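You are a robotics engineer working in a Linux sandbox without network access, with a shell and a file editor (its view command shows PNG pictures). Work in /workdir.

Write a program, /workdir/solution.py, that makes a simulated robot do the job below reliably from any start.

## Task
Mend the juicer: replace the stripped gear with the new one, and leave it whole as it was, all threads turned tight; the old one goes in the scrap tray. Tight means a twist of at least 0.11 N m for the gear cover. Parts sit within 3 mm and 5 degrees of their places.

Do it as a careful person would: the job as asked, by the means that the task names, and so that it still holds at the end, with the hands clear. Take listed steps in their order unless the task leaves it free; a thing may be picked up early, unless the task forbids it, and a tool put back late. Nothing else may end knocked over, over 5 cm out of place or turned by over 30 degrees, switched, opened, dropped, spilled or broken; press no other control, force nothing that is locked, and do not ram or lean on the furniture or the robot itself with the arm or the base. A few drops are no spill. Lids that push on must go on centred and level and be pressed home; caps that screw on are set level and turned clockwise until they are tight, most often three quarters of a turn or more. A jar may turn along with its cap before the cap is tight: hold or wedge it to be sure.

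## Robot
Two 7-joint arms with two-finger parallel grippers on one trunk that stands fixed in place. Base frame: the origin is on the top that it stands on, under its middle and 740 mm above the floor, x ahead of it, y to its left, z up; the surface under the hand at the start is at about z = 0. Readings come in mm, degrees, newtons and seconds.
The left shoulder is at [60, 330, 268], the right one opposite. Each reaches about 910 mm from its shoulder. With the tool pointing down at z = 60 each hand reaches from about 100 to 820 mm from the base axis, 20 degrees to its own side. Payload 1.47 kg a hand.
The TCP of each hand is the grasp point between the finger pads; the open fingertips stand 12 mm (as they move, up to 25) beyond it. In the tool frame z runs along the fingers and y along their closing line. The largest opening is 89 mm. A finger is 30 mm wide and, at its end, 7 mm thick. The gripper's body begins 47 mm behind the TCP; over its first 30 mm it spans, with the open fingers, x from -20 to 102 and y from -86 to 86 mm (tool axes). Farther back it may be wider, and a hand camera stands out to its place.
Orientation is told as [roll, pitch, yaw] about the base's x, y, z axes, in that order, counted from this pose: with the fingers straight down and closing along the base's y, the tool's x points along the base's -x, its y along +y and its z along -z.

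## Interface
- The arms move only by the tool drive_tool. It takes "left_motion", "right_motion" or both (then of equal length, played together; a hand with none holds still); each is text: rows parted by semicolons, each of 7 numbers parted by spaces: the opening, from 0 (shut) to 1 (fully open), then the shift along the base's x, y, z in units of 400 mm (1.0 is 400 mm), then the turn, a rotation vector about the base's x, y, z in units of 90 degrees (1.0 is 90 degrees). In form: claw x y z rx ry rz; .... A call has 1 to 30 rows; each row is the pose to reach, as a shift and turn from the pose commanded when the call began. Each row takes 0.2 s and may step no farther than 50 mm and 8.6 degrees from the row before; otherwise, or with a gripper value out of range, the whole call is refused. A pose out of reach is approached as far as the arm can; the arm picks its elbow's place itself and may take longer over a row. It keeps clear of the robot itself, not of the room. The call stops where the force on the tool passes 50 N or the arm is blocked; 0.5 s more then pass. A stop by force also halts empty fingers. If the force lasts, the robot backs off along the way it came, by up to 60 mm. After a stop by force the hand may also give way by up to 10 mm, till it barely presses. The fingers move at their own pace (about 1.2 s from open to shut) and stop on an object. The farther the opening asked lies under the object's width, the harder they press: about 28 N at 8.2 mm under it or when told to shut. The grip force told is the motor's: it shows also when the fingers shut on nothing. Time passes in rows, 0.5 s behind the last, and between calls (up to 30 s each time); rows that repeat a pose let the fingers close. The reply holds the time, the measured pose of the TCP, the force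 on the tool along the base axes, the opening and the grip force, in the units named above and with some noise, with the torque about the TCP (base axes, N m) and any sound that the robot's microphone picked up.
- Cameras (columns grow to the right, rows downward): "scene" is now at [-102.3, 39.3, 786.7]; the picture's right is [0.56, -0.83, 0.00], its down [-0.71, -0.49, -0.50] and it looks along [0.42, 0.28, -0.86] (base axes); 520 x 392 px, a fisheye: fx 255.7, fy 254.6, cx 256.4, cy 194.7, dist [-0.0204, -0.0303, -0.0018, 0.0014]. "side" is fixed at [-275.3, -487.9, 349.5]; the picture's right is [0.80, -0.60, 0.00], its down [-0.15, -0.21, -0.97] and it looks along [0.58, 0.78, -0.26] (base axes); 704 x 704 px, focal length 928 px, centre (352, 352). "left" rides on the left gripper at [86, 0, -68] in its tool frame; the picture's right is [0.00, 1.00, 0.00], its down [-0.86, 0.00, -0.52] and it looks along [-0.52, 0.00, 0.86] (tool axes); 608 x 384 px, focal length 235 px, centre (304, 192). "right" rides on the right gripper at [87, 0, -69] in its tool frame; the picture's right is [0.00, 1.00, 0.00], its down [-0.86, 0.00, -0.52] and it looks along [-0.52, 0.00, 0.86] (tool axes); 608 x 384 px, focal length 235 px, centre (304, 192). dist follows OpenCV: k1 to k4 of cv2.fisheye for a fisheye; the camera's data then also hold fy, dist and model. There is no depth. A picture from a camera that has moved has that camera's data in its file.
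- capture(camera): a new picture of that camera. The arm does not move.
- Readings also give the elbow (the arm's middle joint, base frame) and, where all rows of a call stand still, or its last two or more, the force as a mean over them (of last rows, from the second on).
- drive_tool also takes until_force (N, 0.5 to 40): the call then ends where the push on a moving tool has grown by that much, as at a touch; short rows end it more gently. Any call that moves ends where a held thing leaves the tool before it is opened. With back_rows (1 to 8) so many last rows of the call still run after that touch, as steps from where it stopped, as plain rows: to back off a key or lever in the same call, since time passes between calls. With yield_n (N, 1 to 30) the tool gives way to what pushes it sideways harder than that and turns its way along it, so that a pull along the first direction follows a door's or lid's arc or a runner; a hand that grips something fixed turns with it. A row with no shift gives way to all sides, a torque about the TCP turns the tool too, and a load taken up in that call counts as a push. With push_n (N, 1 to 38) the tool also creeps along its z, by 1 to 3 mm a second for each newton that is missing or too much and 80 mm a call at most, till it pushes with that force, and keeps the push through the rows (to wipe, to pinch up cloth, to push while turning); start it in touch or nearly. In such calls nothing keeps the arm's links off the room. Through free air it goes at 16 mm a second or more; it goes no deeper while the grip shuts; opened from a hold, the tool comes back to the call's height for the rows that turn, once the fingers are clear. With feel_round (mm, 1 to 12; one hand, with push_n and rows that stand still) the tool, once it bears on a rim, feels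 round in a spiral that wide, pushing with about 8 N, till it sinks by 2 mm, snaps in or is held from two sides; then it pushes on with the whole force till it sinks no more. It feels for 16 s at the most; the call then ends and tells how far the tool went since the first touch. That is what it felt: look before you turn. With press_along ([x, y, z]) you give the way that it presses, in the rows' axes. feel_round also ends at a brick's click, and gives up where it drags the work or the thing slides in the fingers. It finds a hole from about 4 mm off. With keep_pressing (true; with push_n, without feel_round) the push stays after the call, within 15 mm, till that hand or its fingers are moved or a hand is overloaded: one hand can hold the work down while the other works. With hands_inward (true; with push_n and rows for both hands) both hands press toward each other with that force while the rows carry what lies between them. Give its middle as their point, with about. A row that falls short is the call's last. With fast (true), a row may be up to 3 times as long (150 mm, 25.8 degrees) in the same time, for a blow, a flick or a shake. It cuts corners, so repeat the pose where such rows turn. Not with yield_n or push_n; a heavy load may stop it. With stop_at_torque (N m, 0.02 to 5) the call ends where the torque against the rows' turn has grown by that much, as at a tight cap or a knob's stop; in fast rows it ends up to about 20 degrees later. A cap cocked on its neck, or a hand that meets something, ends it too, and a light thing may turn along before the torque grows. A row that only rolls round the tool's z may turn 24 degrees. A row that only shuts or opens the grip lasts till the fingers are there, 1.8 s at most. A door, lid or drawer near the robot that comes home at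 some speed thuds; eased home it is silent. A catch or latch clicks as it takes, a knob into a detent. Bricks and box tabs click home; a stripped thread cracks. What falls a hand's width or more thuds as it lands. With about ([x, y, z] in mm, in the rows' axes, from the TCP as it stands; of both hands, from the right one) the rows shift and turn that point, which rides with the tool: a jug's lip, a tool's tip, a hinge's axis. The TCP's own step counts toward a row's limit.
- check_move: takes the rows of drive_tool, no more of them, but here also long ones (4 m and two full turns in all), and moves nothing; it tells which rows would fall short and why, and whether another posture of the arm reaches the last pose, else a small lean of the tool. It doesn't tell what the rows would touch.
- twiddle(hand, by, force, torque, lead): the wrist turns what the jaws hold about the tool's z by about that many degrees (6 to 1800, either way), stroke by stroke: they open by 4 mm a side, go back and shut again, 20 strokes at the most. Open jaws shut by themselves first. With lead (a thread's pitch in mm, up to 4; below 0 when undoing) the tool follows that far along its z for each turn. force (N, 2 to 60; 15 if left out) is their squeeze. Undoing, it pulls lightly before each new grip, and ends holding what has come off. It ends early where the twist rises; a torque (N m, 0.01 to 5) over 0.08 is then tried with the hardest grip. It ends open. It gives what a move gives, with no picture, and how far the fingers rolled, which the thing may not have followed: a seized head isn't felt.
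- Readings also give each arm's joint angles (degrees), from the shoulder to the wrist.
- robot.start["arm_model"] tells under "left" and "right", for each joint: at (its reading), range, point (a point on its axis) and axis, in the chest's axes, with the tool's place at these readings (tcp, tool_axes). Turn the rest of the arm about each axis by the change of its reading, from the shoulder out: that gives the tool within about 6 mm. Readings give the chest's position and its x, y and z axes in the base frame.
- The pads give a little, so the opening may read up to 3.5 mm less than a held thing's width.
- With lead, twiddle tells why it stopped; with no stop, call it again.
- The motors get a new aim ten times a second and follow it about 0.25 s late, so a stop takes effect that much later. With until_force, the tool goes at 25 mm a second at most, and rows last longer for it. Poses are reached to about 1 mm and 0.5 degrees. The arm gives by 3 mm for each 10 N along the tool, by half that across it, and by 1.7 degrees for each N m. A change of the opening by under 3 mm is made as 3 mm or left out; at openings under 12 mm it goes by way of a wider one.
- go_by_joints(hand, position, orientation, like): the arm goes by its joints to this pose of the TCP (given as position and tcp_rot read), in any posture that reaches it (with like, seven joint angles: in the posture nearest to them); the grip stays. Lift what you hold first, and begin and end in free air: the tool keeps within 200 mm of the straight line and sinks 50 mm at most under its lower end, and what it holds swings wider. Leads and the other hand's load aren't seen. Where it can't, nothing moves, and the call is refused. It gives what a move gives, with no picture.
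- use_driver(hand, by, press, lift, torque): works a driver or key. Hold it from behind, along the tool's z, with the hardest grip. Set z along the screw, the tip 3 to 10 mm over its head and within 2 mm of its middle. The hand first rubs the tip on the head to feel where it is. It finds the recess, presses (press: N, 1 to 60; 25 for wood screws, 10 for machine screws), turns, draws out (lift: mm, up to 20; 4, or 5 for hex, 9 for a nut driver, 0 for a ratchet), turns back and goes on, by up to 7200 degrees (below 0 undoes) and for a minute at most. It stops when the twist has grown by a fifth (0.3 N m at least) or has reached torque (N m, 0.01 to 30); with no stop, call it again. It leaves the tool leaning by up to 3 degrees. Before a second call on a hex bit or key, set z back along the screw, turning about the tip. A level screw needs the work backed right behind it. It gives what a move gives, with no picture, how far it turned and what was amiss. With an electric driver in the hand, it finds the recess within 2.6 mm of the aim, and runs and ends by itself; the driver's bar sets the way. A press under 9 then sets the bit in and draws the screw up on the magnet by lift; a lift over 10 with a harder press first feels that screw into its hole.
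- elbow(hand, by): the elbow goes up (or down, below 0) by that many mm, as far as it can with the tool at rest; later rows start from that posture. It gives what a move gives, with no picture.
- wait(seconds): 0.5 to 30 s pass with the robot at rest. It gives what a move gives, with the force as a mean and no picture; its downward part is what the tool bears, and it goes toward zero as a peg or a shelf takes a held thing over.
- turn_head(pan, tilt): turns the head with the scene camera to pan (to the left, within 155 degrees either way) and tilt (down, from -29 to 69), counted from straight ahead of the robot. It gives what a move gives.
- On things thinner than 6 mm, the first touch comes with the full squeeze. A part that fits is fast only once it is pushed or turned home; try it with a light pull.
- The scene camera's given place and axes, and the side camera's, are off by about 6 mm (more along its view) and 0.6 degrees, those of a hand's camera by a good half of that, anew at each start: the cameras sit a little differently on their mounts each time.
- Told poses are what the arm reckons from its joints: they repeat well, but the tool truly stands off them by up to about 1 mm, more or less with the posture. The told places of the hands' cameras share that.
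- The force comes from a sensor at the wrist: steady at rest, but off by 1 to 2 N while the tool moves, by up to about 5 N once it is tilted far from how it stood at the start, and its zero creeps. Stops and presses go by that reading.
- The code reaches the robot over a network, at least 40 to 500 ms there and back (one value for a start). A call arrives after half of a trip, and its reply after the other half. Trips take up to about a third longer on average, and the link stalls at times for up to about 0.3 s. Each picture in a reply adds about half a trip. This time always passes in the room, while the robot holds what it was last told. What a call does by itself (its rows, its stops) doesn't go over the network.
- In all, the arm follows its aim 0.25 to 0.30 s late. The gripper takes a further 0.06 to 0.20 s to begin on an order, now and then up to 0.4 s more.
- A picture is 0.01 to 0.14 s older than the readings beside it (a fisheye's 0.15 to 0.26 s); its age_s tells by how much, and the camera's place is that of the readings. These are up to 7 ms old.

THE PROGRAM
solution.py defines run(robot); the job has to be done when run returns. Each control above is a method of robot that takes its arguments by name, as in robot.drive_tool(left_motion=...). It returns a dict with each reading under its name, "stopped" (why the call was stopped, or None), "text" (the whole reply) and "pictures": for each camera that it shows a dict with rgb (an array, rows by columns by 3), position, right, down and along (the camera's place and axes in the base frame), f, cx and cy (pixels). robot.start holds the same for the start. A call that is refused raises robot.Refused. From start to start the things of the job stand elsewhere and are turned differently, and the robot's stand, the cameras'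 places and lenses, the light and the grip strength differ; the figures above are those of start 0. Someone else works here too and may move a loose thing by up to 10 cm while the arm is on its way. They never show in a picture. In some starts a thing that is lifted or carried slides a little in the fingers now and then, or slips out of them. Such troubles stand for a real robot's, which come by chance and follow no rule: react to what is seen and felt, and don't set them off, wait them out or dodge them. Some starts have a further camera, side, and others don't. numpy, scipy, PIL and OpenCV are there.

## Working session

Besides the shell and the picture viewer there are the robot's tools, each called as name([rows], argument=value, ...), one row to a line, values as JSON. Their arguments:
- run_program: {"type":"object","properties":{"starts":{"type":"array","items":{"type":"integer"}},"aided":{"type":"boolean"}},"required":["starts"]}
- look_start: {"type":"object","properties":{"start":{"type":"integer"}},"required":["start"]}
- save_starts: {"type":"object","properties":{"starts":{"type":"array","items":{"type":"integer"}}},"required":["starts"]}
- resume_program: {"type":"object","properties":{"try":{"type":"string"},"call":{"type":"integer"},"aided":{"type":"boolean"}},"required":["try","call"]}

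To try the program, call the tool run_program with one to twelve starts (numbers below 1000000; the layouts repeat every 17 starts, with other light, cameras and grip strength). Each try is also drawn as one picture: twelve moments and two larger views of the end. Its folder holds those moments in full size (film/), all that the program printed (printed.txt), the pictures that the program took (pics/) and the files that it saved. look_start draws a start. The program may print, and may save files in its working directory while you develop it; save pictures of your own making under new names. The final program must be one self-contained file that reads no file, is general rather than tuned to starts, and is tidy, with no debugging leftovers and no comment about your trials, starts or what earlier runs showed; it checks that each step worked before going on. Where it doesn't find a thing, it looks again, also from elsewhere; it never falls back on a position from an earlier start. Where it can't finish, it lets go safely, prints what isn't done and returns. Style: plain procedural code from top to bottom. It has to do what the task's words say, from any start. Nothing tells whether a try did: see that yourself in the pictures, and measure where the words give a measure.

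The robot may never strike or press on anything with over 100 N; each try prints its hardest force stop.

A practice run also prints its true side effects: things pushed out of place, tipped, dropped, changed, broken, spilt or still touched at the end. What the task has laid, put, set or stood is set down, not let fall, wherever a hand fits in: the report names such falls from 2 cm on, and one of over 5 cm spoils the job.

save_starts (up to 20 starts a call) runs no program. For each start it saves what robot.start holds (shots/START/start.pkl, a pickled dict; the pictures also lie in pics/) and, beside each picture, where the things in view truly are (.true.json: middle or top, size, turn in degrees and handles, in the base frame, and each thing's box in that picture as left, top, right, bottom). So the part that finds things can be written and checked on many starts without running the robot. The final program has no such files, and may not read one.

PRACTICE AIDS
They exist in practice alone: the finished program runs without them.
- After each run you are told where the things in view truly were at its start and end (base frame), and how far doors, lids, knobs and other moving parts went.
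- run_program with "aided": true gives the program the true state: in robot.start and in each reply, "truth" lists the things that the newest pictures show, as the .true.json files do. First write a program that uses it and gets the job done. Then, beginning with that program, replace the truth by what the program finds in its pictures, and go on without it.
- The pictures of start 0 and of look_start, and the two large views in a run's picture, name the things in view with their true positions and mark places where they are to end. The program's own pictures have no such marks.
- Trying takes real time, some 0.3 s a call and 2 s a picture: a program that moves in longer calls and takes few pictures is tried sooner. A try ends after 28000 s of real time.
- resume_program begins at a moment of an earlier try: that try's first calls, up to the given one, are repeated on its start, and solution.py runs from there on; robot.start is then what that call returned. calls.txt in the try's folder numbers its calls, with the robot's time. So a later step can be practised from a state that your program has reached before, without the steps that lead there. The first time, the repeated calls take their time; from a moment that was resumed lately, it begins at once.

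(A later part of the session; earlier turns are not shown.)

run_program(starts=[264,265,266,267,268,269,270,271,272,273,274,275])

```text
start 264: the program ran to its end; ended at 479 s after 318 calls; force stops 0; side effects: none; picture: runs/059_start264/film.png
truly, at the start (base frame, mm): juicer base middle [279.0, 275.0, 40.0], turned -154.0 degrees; new gear middle [165.0, 118.0, 10.0], turned -96.0 degrees; juice jug middle [270.0, 271.0, 115.0], turned -154.0 degrees; strainer middle [279.0, 275.0, 147.0], turned -154.0 degrees; juicing cone middle [279.0, 275.0, 165.0], turned -154.0 degrees; gear cover middle [279.0, 275.0, 87.0], turned -154.0 degrees; press scrap top [143.0, -11.0, 4.0], turned -10.0 degrees; drill leaflet middle [539.0, -520.0, 133.0], turned -90.0 degrees; nylon planet gear middle [270.0, -330.0, 19.0], turned -90.0 degrees; steel planet gear middle [270.0, -380.0, 19.0], turned -90.0 degrees; planet carrier middle [265.0, -260.0, 23.0], turned -90.0 degrees; juicer leaflet middle [526.0, 362.0, 133.0], turned -89.0 degrees; nylon planet gear middle [220.0, -330.0, 19.0], turned -90.0 degrees; steel planet gear middle [220.0, -380.0, 19.0], turned -90.0 degrees; gear board middle [220.0, -290.0, 12.0], turned 0.0 degrees; ring gear middle [220.0, -200.0, 29.0], turned -90.0 degrees
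truly, at the end (base frame, mm): juicer base middle [279.0, 275.0, 40.0], turned -154.0 degrees; new gear middle [248.0, 261.0, 72.0], turned -67.0 degrees; juice jug middle [270.0, 271.0, 115.0], turned -155.0 degrees; strainer middle [280.0, 276.0, 147.0], turned -155.0 degrees; juicing cone middle [280.0, 275.0, 165.0], turned -155.0 degrees; gear cover middle [279.0, 275.0, 87.0], turned -148.0 degrees; stripped gear middle [142.0, -7.0, 14.0], turned -170.0 degrees; press scrap top [143.0, -11.0, 4.0], turned -10.0 degrees; juicer leaflet middle [526.0, 362.0, 133.0], turned -89.0 degrees; scrap tray middle [143.0, -11.0, 13.0], turned -10.0 degrees
Done. The gear cover took a twist of 0.18 N m.

start 265: the program ran to its end; ended at 559 s after 322 calls; force stops 0; side effects: none; picture: runs/059_start265/film.png
truly, at the start (base frame, mm): juicer base middle [170.0, 182.0, 40.0], turned -86.0 degrees; new gear middle [241.0, -51.0, 10.0], turned 81.0 degrees; juice jug middle [171.0, 171.0, 115.0], turned -86.0 degrees; strainer middle [170.0, 182.0, 147.0], turned -86.0 degrees; juicing cone middle [170.0, 182.0, 165.0], turned -86.0 degrees; gear cover middle [170.0, 182.0, 87.0], turned -86.0 degrees; press scrap top [235.0, -200.0, 4.0], turned -90.0 degrees; juicer leaflet middle [489.0, 417.0, 133.0], turned -99.0 degrees; scrap tray middle [235.0, -200.0, 13.0], turned -90.0 degrees
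truly, at the end (base frame, mm): juicer base middle [170.0, 182.0, 40.0], turned -86.0 degrees; new gear middle [172.0, 148.0, 72.0], turned 82.0 degrees; juice jug middle [171.0, 171.0, 115.0], turned -86.0 degrees; strainer middle [170.0, 182.0, 147.0], turned -86.0 degrees; juicing cone middle [170.0, 182.0, 165.0], turned -65.0 degrees; gear cover middle [170.0, 182.0, 87.0], turned 145.0 degrees; stripped gear middle [239.0, -200.0, 14.0], turned -86.0 degrees; press scrap top [235.0, -200.0, 4.0], turned -90.0 degrees
Done. The gear cover took a twist of 0.18 N m.

start 266: the program ran to its end; ended at 576 s after 341 calls; force stops 0; side effects: none; picture: runs/059_start266/film.png
truly, at the start (base frame, mm): juicer base middle [182.0, 25.0, 40.0], turned -90.0 degrees; new gear middle [186.0, -96.0, 10.0], turned -29.0 degrees; juice jug middle [182.0, 14.0, 115.0], turned -90.0 degrees; strainer middle [182.0, 25.0, 147.0], turned -90.0 degrees; juicing cone middle [182.0, 25.0, 165.0], turned -90.0 degrees; gear cover middle [182.0, 25.0, 87.0], turned -90.0 degrees; press scrap top [251.0, -274.0, 4.0], turned -152.0 degrees; juicer leaflet middle [463.0, 252.0, 133.0], turned -98.0 degrees; scrap tray middle [251.0, -274.0, 13.0], turned -152.0 degrees; ring gear middle [270.0, -450.0, 29.0], turned -90.0 degrees; planet carrier middle [315.0, -510.0, 23.0], turned -90.0 degrees
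truly, at the end (base frame, mm): juicer base middle [182.0, 25.0, 40.0], turned -90.0 degrees; new gear middle [182.0, -10.0, 72.0], turned -89.0 degrees; drive gear middle [182.0, 25.0, 122.0], turned -90.0 degrees; juice jug middle [182.0, 14.0, 115.0], turned -91.0 degrees; strainer middle [182.0, 25.0, 147.0], turned -91.0 degrees; juicing cone middle [182.0, 25.0, 165.0], turned -90.0 degrees; gear cover middle [182.0, 25.0, 87.0], turned -63.0 degrees; stripped gear middle [251.0, -275.0, 13.0], turned 75.0 degrees; press scrap top [251.0, -274.0, 4.0], turned -152.0 degrees; juicer leaflet middle [463.0, 252.0, 133.0], turned -98.0 degrees; scrap tray middle [251.0, -274.0, 13.0], turned -152.0 degrees
Done. The gear cover took a twist of 0.18 N m.

start 267: the program ran to its end; ended at 473 s after 319 calls; force stops 0; side effects: none; picture: runs/059_start267/film.png
truly, at the start (base frame, mm): juicer base middle [347.0, 184.0, 40.0], turned -108.0 degrees; new gear middle [95.0, -49.0, 10.0], turned -167.0 degrees; juice jug middle [344.0, 174.0, 115.0], turned -108.0 degrees; strainer middle [347.0, 184.0, 147.0], turned -108.0 degrees; juicing cone middle [347.0, 184.0, 165.0], turned -108.0 degrees; gear cover middle [347.0, 184.0, 87.0], turned -108.0 degrees; press scrap top [206.0, 39.0, 4.0], turned 110.0 degrees; juicer leaflet middle [659.0, 142.0, 133.0], turned -141.0 degrees; scrap tray middle [206.0, 39.0, 13.0], turned 110.0 degrees
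truly, at the end (base frame, mm): juicer base middle [347.0, 184.0, 40.0], turned -108.0 degrees; new gear middle [337.0, 151.0, 72.0], turned 163.0 degrees; juice jug middle [343.0, 174.0, 115.0], turned -108.0 degrees; strainer middle [347.0, 184.0, 147.0], turned -108.0 degrees; juicing cone middle [347.0, 184.0, 165.0], turned -107.0 degrees; gear cover middle [347.0, 184.0, 87.0], turned -58.0 degrees; stripped gear middle [211.0, 34.0, 13.0], turned -107.0 degrees; press scrap top [206.0, 39.0, 4.0], turned 110.0 degrees; scrap tray middle [206.0, 39.0, 13.0], turned 110.0 degrees; juicer leaflet middle [659.0, 142.0, 133.0], turned -141.0 degrees
Done. The gear cover took a twist of 0.18 N m.

start 268: the program ran to its end; ended at 492 s after 310 calls; force stops 0; side effects: none; picture: runs/059_start268/film.png
truly, at the start (base frame, mm): juicer base middle [328.0, -125.0, 40.0], turned 90.0 degrees; new gear middle [139.0, -89.0, 10.0], turned 149.0 degrees; juice jug middle [328.0, -114.0, 115.0], turned 90.0 degrees; strainer middle [328.0, -125.0, 147.0], turned 90.0 degrees; juicing cone middle [328.0, -125.0, 165.0], turned 90.0 degrees; gear cover middle [328.0, -125.0, 87.0], turned 90.0 degrees; press scrap top [159.0, 52.0, 4.0], turned -144.0 degrees; juicer leaflet middle [314.0, -588.0, 133.0], turned 147.0 degrees; scrap tray middle [159.0, 52.0, 13.0], turned -144.0 degrees
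truly, at the end (base frame, mm): juicer base middle [328.0, -125.0, 40.0], turned 90.0 degrees; new gear middle [328.0, -92.0, 72.0], turned 74.0 degrees; juice jug middle [327.0, -114.0, 115.0], turned 91.0 degrees; strainer middle [327.0, -125.0, 147.0], turned 91.0 degrees; juicing cone middle [328.0, -125.0, 165.0], turned 90.0 degrees; gear cover middle [328.0, -125.0, 87.0], turned -46.0 degrees; stripped gear middle [156.0, 49.0, 13.0], turned 165.0 degrees; press scrap top [159.0, 52.0, 4.0], turned -144.0 degrees; scrap tray middle [159.0, 52.0, 13.0], turned -144.0 degrees
Done. The gear cover took a twist of 0.18 N m.

start 269: the program ran to its end; ended at 577 s after 315 calls; force stops 0; side effects: none; picture: runs/059_start269/film.png
truly, at the start (base frame, mm): juicer base middle [406.0, -53.0, 40.0], turned 138.0 degrees; new gear middle [135.0, 82.0, 10.0], turned 21.0 degrees; juice jug middle [398.0, -46.0, 115.0], turned 138.0 degrees; strainer middle [406.0, -53.0, 147.0], turned 138.0 degrees; juicing cone middle [406.0, -53.0, 165.0], turned 138.0 degrees; gear cover middle [406.0, -53.0, 87.0], turned 138.0 degrees; press scrap top [127.0, -57.0, 4.0], turned 132.0 degrees; juicer leaflet middle [369.0, -486.0, 133.0], turned 137.0 degrees; scrap tray middle [127.0, -57.0, 13.0], turned 132.0 degrees
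truly, at the end (base frame, mm): juicer base middle [406.0, -53.0, 40.0], turned 138.0 degrees; new gear middle [381.0, -31.0, 72.0], turned -49.0 degrees; juice jug middle [398.0, -46.0, 115.0], turned 139.0 degrees; strainer middle [407.0, -53.0, 147.0], turned 139.0 degrees; juicing cone middle [407.0, -54.0, 165.0], turned 122.0 degrees; gear cover middle [406.0, -53.0, 87.0], turned -12.0 degrees; stripped gear middle [129.0, -62.0, 14.0], turned 153.0 degrees; press scrap top [127.0, -57.0, 4.0], turned 132.0 degrees; scrap tray middle [127.0, -57.0, 13.0], turned 132.0 degrees
Done. The gear cover took a twist of 0.18 N m.

start 270: the program ran to its end; ended at 604 s after 342 calls; force stops 0; side effects: none; picture: runs/059_start270/film.png
truly, at the start (base frame, mm): juicer base middle [193.0, 58.0, 40.0], turned -52.0 degrees; new gear middle [109.0, -83.0, 10.0], turned -84.0 degrees; juice jug middle [199.0, 49.0, 115.0], turned -52.0 degrees; strainer middle [193.0, 58.0, 147.0], turned -52.0 degrees; juicing cone middle [193.0, 58.0, 165.0], turned -52.0 degrees; gear cover middle [193.0, 58.0, 87.0], turned -52.0 degrees; press scrap top [192.0, -216.0, 4.0], turned 104.0 degrees; juicer leaflet middle [573.0, 262.0, 133.0], turned -88.0 degrees; scrap tray middle [192.0, -216.0, 13.0], turned 104.0 degrees
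truly, at the end (base frame, mm): juicer base middle [193.0, 58.0, 40.0], turned -52.0 degrees; new gear middle [214.0, 31.0, 72.0], turned 79.0 degrees; drive gear middle [193.0, 58.0, 122.0], turned -22.0 degrees; juice jug middle [200.0, 49.0, 115.0], turned -52.0 degrees; strainer middle [194.0, 58.0, 147.0], turned -52.0 degrees; juicing cone middle [193.0, 58.0, 165.0], turned -36.0 degrees; gear cover middle [193.0, 58.0, 87.0], turned 6.0 degrees; stripped gear middle [191.0, -213.0, 14.0], turned 157.0 degrees; press scrap top [192.0, -216.0, 4.0], turned 104.0 degrees; scrap tray middle [192.0, -216.0, 13.0], turned 104.0 degrees
Done. The gear cover took a twist of 0.17 N m.

start 271: the program ran to its end; ended at 531 s after 318 calls; force stops 0; side effects: none; picture: runs/059_start271/film.png
truly, at the start (base frame, mm): juicer base middle [133.0, 186.0, 40.0], turned -30.0 degrees; new gear middle [271.0, -17.0, 10.0], turned -83.0 degrees; juice jug middle [142.0, 181.0, 115.0], turned -30.0 degrees; strainer middle [133.0, 186.0, 147.0], turned -30.0 degrees; juicing cone middle [133.0, 186.0, 165.0], turned -30.0 degrees; gear cover middle [133.0, 186.0, 87.0], turned -30.0 degrees; press scrap top [342.0, 130.0, 4.0], turned -73.0 degrees; nylon planet gear middle [467.0, 424.0, 19.0], turned 45.0 degrees; steel planet gear middle [502.0, 460.0, 19.0], turned 45.0 degrees; planet carrier middle [421.0, 371.0, 23.0], turned 45.0 degrees; drill leaflet middle [411.0, 749.0, 133.0], turned 45.0 degrees; nylon planet gear middle [502.0, 389.0, 19.0], turned 45.0 degrees; steel planet gear middle [537.0, 424.0, 19.0], turned 45.0 degrees; gear board middle [474.0, 361.0, 12.0], turned 135.0 degrees; ring gear middle [410.0, 297.0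, 29.0], turned 45.0 degrees; drill nose middle [650.0, 509.0, 67.0], turned 45.0 degrees
truly, at the end (base frame, mm): juicer base middle [133.0, 186.0, 40.0], turned -30.0 degrees; new gear middle [162.0, 169.0, 72.0], turned -113.0 degrees; juice jug middle [142.0, 180.0, 115.0], turned -30.0 degrees; strainer middle [133.0, 186.0, 147.0], turned -30.0 degrees; juicing cone middle [133.0, 186.0, 165.0], turned -30.0 degrees; gear cover middle [133.0, 186.0, 87.0], turned -146.0 degrees; stripped gear middle [341.0, 131.0, 14.0], turned -30.0 degrees; press scrap top [342.0, 130.0, 4.0], turned -73.0 degrees; scrap tray middle [342.0, 130.0, 13.0], turned -73.0 degrees; ring gear middle [410.0, 297.0, 29.0], turned 45.0 degrees; planet carrier middle [421.0, 371.0, 23.0], turned 45.0 degrees
Done. The gear cover took a twist of 0.19 N m.

start 272: the program ran to its end; ended at 519 s after 312 calls; force stops 0; side effects: none; picture: runs/059_start272/film.png
truly, at the start (base frame, mm): juicer base middle [311.0, 192.0, 40.0], turned -115.0 degrees; new gear middle [165.0, 159.0, 10.0], turned -47.0 degrees; juice jug middle [306.0, 182.0, 115.0], turned -115.0 degrees; strainer middle [311.0, 192.0, 147.0], turned -115.0 degrees; juicing cone middle [311.0, 192.0, 165.0], turned -115.0 degrees; gear cover middle [311.0, 192.0, 87.0], turned -115.0 degrees; press scrap top [185.0, -50.0, 4.0], turned -90.0 degrees; juicer leaflet middle [464.0, 534.0, 133.0], turned -85.0 degrees; scrap tray middle [185.0, -50.0, 13.0], turned -90.0 degrees
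truly, at the end (base frame, mm): juicer base middle [311.0, 192.0, 40.0], turned -115.0 degrees; new gear middle [296.0, 161.0, 72.0], turned 57.0 degrees; juice jug middle [306.0, 182.0, 115.0], turned -115.0 degrees; strainer middle [311.0, 192.0, 147.0], turned -115.0 degrees; juicing cone middle [311.0, 192.0, 165.0], turned -113.0 degrees; gear cover middle [311.0, 192.0, 87.0], turned -69.0 degrees; stripped gear middle [183.0, -55.0, 13.0], turned -115.0 degrees; press scrap top [185.0, -50.0, 4.0], turned -90.0 degrees; scrap tray middle [185.0, -50.0, 13.0], turned -90.0 degrees; juicer leaflet middle [464.0, 534.0, 133.0], turned -85.0 degrees
Done. The gear cover took a twist of 0.17 N m.

start 273: the program ran to its end; ended at 502 s after 315 calls; force stops 0; side effects: none; picture: runs/059_start273/film.png
truly, at the start (base frame, mm): juicer base middle [284.0, 180.0, 40.0], turned -60.0 degrees; new gear middle [43.0, 108.0, 10.0], turned 102.0 degrees; juice jug middle [289.0, 171.0, 115.0], turned -60.0 degrees; strainer middle [284.0, 180.0, 147.0], turned -60.0 degrees; juicing cone middle [284.0, 180.0, 165.0], turned -60.0 degrees; gear cover middle [284.0, 180.0, 87.0], turned -60.0 degrees; press scrap top [185.0, -50.0, 4.0], turned -90.0 degrees; juicer leaflet middle [546.0, 422.0, 133.0], turned -90.0 degrees
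truly, at the end (base frame, mm): juicer base middle [284.0, 180.0, 40.0], turned -60.0 degrees; new gear middle [301.0, 151.0, 72.0], turned 147.0 degrees; juice jug middle [290.0, 171.0, 115.0], turned -61.0 degrees; strainer middle [285.0, 181.0, 147.0], turned -61.0 degrees; juicing cone middle [284.0, 181.0, 165.0], turned -60.0 degrees; gear cover middle [284.0, 180.0, 87.0], turned 49.0 degrees; stripped gear middle [190.0, -55.0, 14.0], turned -60.0 degrees; press scrap top [185.0, -50.0, 4.0], turned -90.0 degrees; scrap tray middle [185.0, -50.0, 13.0], turned -90.0 degrees; juicer leaflet middle [546.0, 422.0, 133.0], turned -90.0 degrees
Done. The gear cover took a twist of 0.18 N m.

start 274: the program ran to its end; ended at 593 s after 366 calls; force stops 0; side effects: none; picture: runs/059_start274/film.png
truly, at the start (base frame, mm): juicer base middle [403.0, -263.0, 40.0], turned -134.0 degrees; new gear middle [151.0, -245.0, 10.0], turned 99.0 degrees; juice jug middle [396.0, -271.0, 115.0], turned -134.0 degrees; strainer middle [403.0, -263.0, 147.0], turned -134.0 degrees; juicing cone middle [403.0, -263.0, 165.0], turned -134.0 degrees; gear cover middle [403.0, -263.0, 87.0], turned -134.0 degrees; press scrap top [235.0, -400.0, 4.0], turned -90.0 degrees; ring gear middle [270.0, -550.0, 29.0], turned -90.0 degrees; planet carrier middle [315.0, -610.0, 23.0], turned -90.0 degrees; nylon planet gear middle [320.0, -680.0, 19.0], turned -90.0 degrees; wear plate middle [225.0, -610.0, 23.0], turned -90.0 degrees; gear board middle [270.0, -640.0, 12.0], turned 0.0 degrees; nylon planet gear middle [270.0, -680.0, 19.0], turned -90.0 degrees; scrap tray middle [235.0, -400.0, 13.0], turned -90.0 degrees; steel planet gear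 middle [320.0, -730.0, 19.0], turned -90.0 degrees; juicer leaflet middle [576.0, 110.0, 133.0], turned -106.0 degrees
truly, at the end (base frame, mm): juicer base middle [403.0, -263.0, 40.0], turned -134.0 degrees; new gear middle [380.0, -287.0, 72.0], turned -165.0 degrees; juice jug middle [396.0, -271.0, 115.0], turned -134.0 degrees; strainer middle [404.0, -263.0, 147.0], turned -134.0 degrees; juicing cone middle [403.0, -263.0, 165.0], turned -59.0 degrees; gear cover middle [403.0, -263.0, 87.0], turned -85.0 degrees; stripped gear middle [231.0, -398.0, 14.0], turned -136.0 degrees; press scrap top [235.0, -400.0, 4.0], turned -90.0 degrees; scrap tray middle [235.0, -400.0, 13.0], turned -90.0 degrees; ring gear middle [270.0, -550.0, 29.0], turned -90.0 degrees
Done. The gear cover took a twist of 0.19 N m.

start 275: the program ran to its end; ended at 474 s after 312 calls; force stops 0; side effects: none; picture: runs/059_start275/film.png
truly, at the start (base frame, mm): juicer base middle [241.0, 227.0, 40.0], turned -93.0 degrees; new gear middle [142.0, 119.0, 10.0], turned -168.0 degrees; juice jug middle [240.0, 216.0, 115.0], turned -93.0 degrees; strainer middle [241.0, 227.0, 147.0], turned -93.0 degrees; juicing cone middle [241.0, 227.0, 165.0], turned -93.0 degrees; gear cover middle [241.0, 227.0, 87.0], turned -93.0 degrees; press scrap top [185.0, -50.0, 4.0], turned -90.0 degrees; juicer leaflet middle [483.0, 534.0, 133.0], turned -87.0 degrees; scrap tray middle [185.0, -50.0, 13.0], turned -90.0 degrees; ring gear middle [220.0, -200.0, 29.0], turned -90.0 degrees
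truly, at the end (base frame, mm): juicer base middle [241.0, 227.0, 40.0], turned -93.0 degrees; new gear middle [239.0, 193.0, 72.0], turned 147.0 degrees; juice jug middle [241.0, 217.0, 115.0], turned -94.0 degrees; strainer middle [241.0, 227.0, 147.0], turned -94.0 degrees; juicing cone middle [241.0, 227.0, 165.0], turned -108.0 degrees; gear cover middle [241.0, 227.0, 87.0], turned -119.0 degrees; stripped gear middle [184.0, -48.0, 13.0], turned -92.0 degrees; press scrap top [185.0, -50.0, 4.0], turned -90.0 degrees; scrap tray middle [185.0, -50.0, 13.0], turned -90.0 degrees; juicer leaflet middle [483.0, 534.0, 133.0], turned -87.0 degrees
Done. The gear cover took a twist of 0.17 N m.
```

View /workdir/runs/059_start274/film.png

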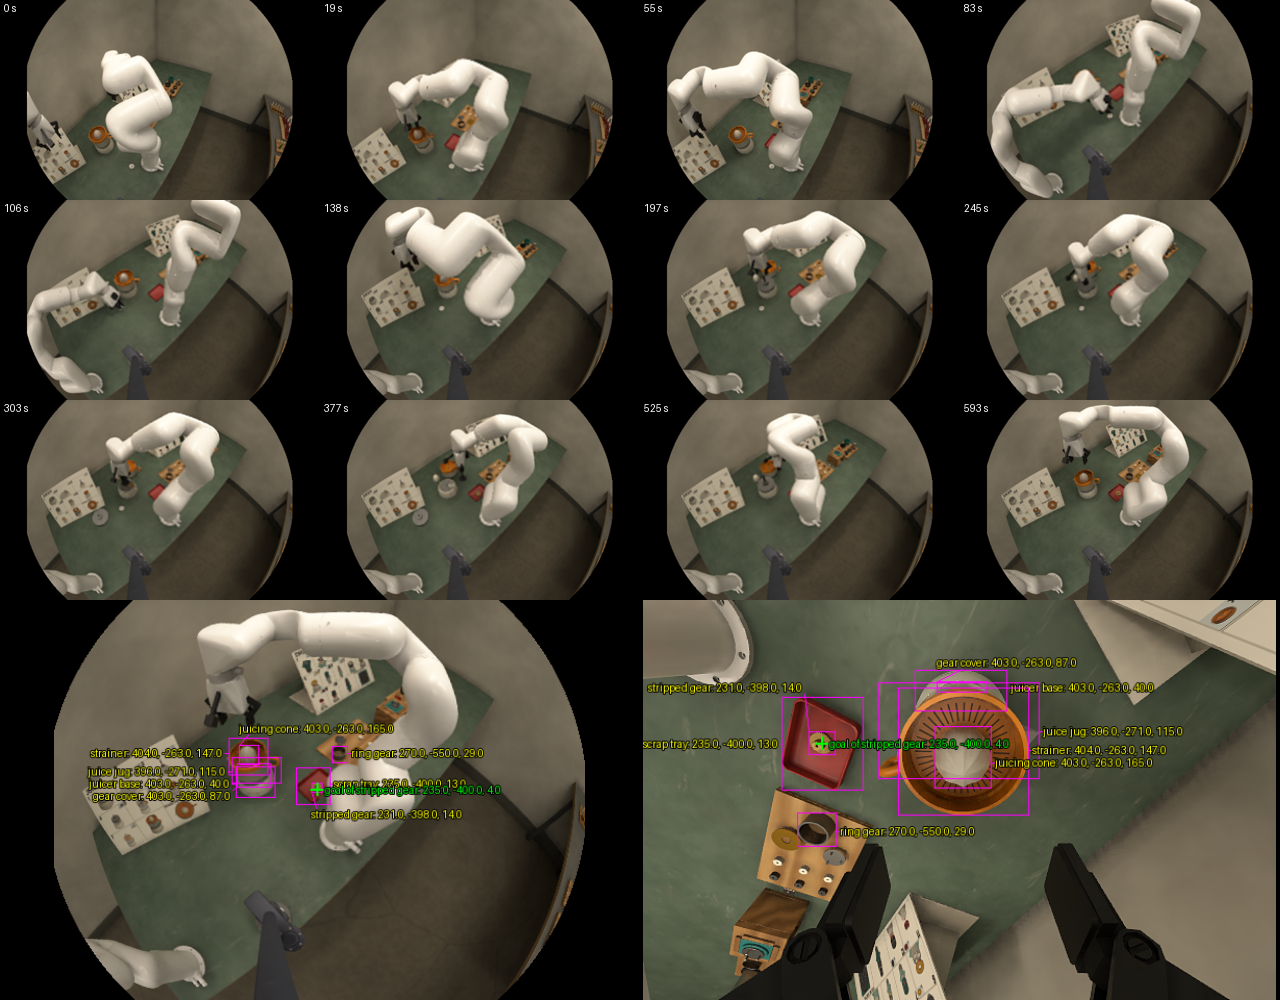

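```bash
cd /workdir; ls runs/059_start274; head -c 900 runs/059_start274/calls.txt; echo; for s in $(seq 264 275); do echo "== $s: $(grep -ci 'left the tool' runs/059_start$s/calls.txt) left-tool, $(grep -ci 'thud' runs/059_start$s/calls.txt) thud, $(grep -ci 'blocked' runs/059_start$s/calls.txt) blocked, $(grep -ci 'out of reach' runs/059_start$s/calls.txt) oor"; done
```

```text
calls.txt
film
film.png
pics
printed.txt
solution.py
1 2.6 s drive_tool
2 7.1 s go_by_joints
3 7.3 s capture
4 7.7 s check_move
5 13.8 s drive_tool
6 19.3 s drive_tool
7 19.5 s capture
8 21.2 s drive_tool
9 21.4 s capture
10 25.3 s drive_tool
11 25.5 s capture
12 28.1 s drive_tool
13 28.2 s capture
14 30.8 s drive_tool
15 30.9 s capture
16 32.6 s drive_tool
17 32.8 s capture
18 37.4 s check_move
19 39.1 s drive_tool
20 39.2 s capture
21 39.7 s check_move
22 46.4 s drive_tool
23 49.3 s drive_tool
24 49.5 s capture
25 54.6 s drive_tool
26 54.7 s capture
27 55.1 s capture
28 57.7 s drive_tool
29 59.1 s turn_head
30 59.3 s capture
31 59.8 s capture
32 62.0 s drive_tool
33 65.4 s go_by_joints
34 68.9 s go_by_joints
35 73.2 s drive_tool
36 74.5 s drive_tool
37 75.6 s drive_tool
38 77.7 s drive_tool
39 77.9 s check_move
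40 82.8 s drive_tool
41 83.0 s capture
42 84.3 s drive_tool
43 84.5 s capture
44 86.8 s drive_tool
45 87.0 s capture
46 88.6 s d
== 264: 0 left-tool, 0 thud, 0 blocked, 0 oor
== 265: 0 left-tool, 0 thud, 0 blocked, 0 oor
== 266: 0 left-tool, 0 thud, 0 blocked, 0 oor
== 267: 0 left-tool, 0 thud, 0 blocked, 0 oor
== 268: 0 left-tool, 0 thud, 0 blocked, 0 oor
== 269: 0 left-tool, 0 thud, 0 blocked, 0 oor
== 270: 0 left-tool, 0 thud, 0 blocked, 0 oor
== 271: 0 left-tool, 0 thud, 0 blocked, 0 oor
== 272: 0 left-tool, 0 thud, 0 blocked, 0 oor
== 273: 0 left-tool, 0 thud, 0 blocked, 0 oor
== 274: 0 left-tool, 0 thud, 0 blocked, 0 oor
== 275: 0 left-tool, 0 thud, 0 blocked, 0 oor
```

```bash
cd /workdir; python - <<'E'
from PIL import Image, ImageDraw
import glob
for s in (266,270):
    fs=sorted(f for f in glob.glob(f'runs/059_start{s}/pics/*.png') if 'scene' not in f and 'side' not in f)
    w,h=228,144; cols=7; rows=(len(fs)+cols-1)//cols
    sheet=Image.new('RGB',(w*cols,h*rows))
    for i,f in enumerate(fs):
        im=Image.open(f).convert('RGB').resize((w,h)); ImageDraw.Draw(im).text((2,2),f.split('/')[-1][:-4],fill='yellow'); sheet.paste(im,(i%cols*w,i//cols*h))
    sheet.save(f'dev/sheet_059_{s}.png'); print(s,len(fs))
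E
for s in $(seq 264 275); do echo -n "$s:$(grep -c capture runs/059_start$s/calls.txt) "; done
```

```text
266 48
270 49
264:43 265:44 266:47 267:41 268:40 269:40 270:48 271:42 272:41 273:42 274:53 275:41 
```

View /workdir/dev/sheet_059_266.png

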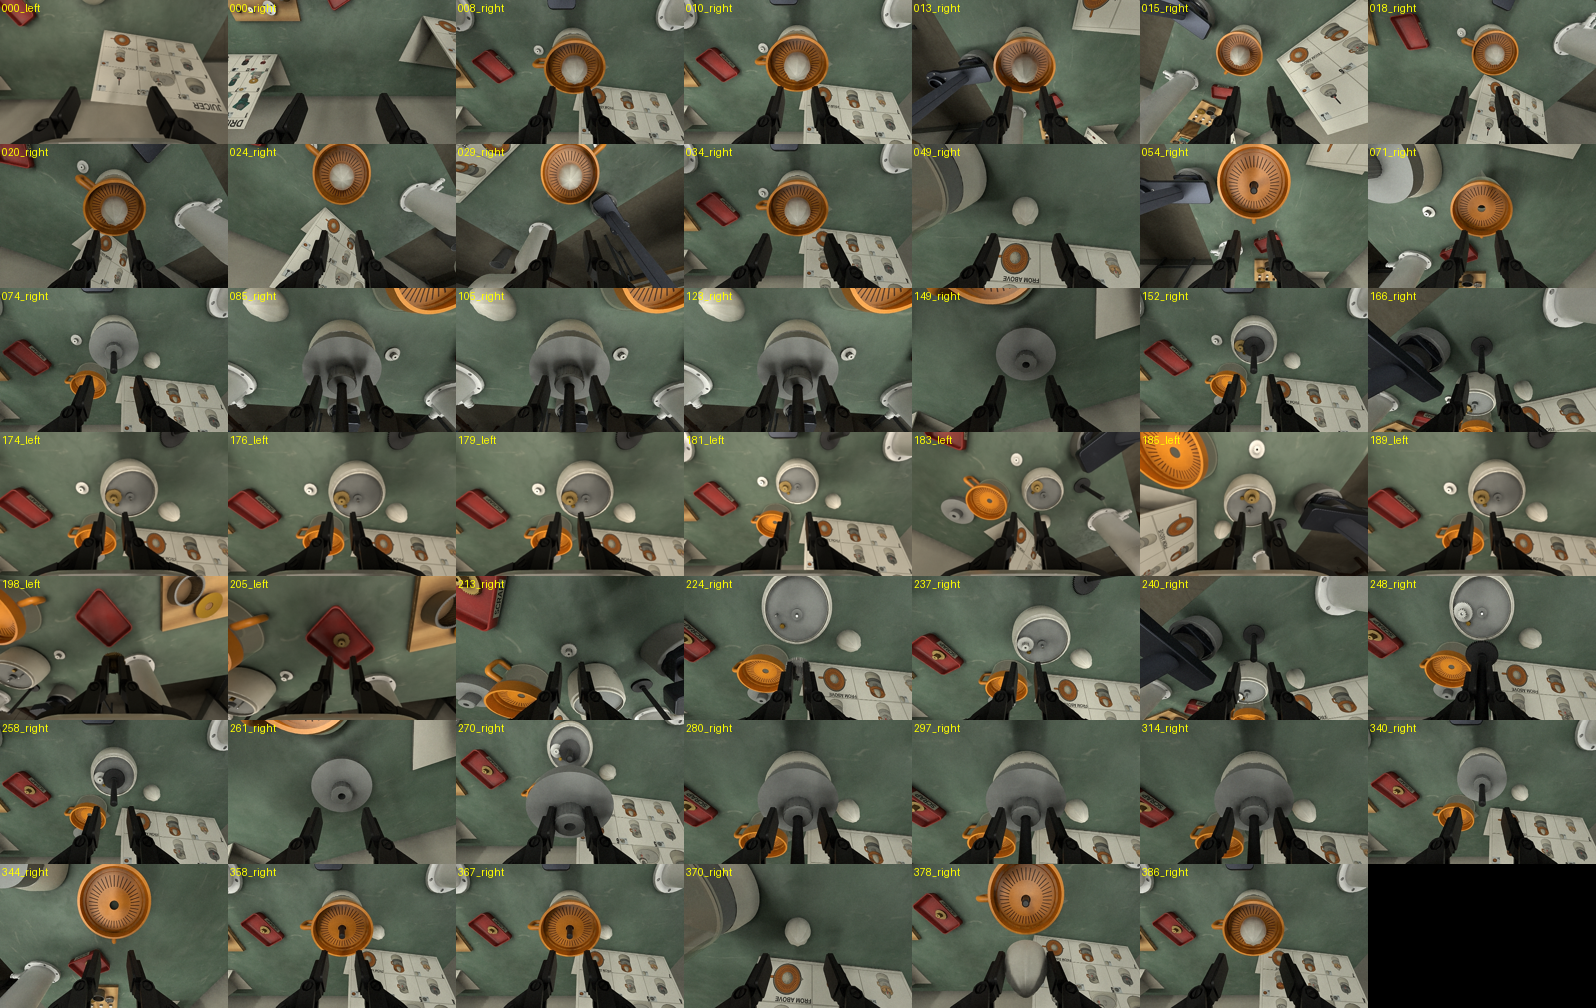

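View /workdir/dev/sheet_059_270.png

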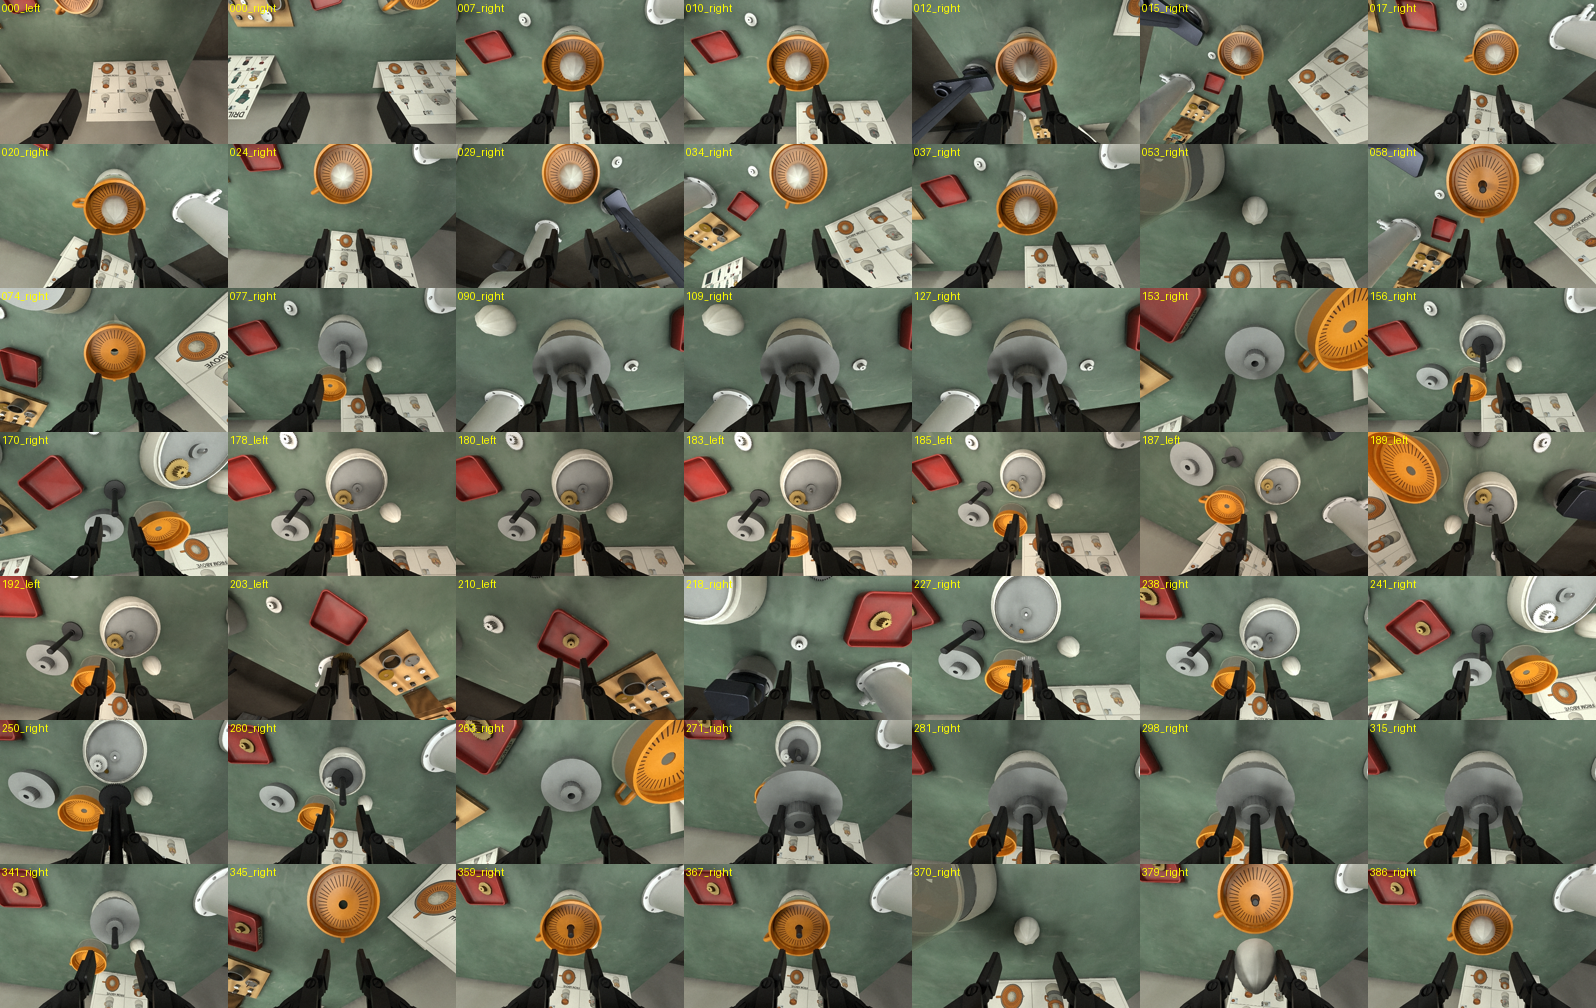

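```bash
cd /workdir; cmp solution.py runs/059_start275/solution.py && echo same; grep -n "print(" solution.py; grep -n -i "trial\|debug\|start [0-9]\|layout" solution.py
```

```text
same
1617:        print('Not done: the stripped gear is not in the scrap tray.')
1619:        print('Not done: not fitted or not tight: %s.' % ', '.join(missing))
1621:        print('Done. The gear cover took a twist of %.2f N m.' % JOB['twist'])
1642:            print('Stopped because %s.' % trouble)
```

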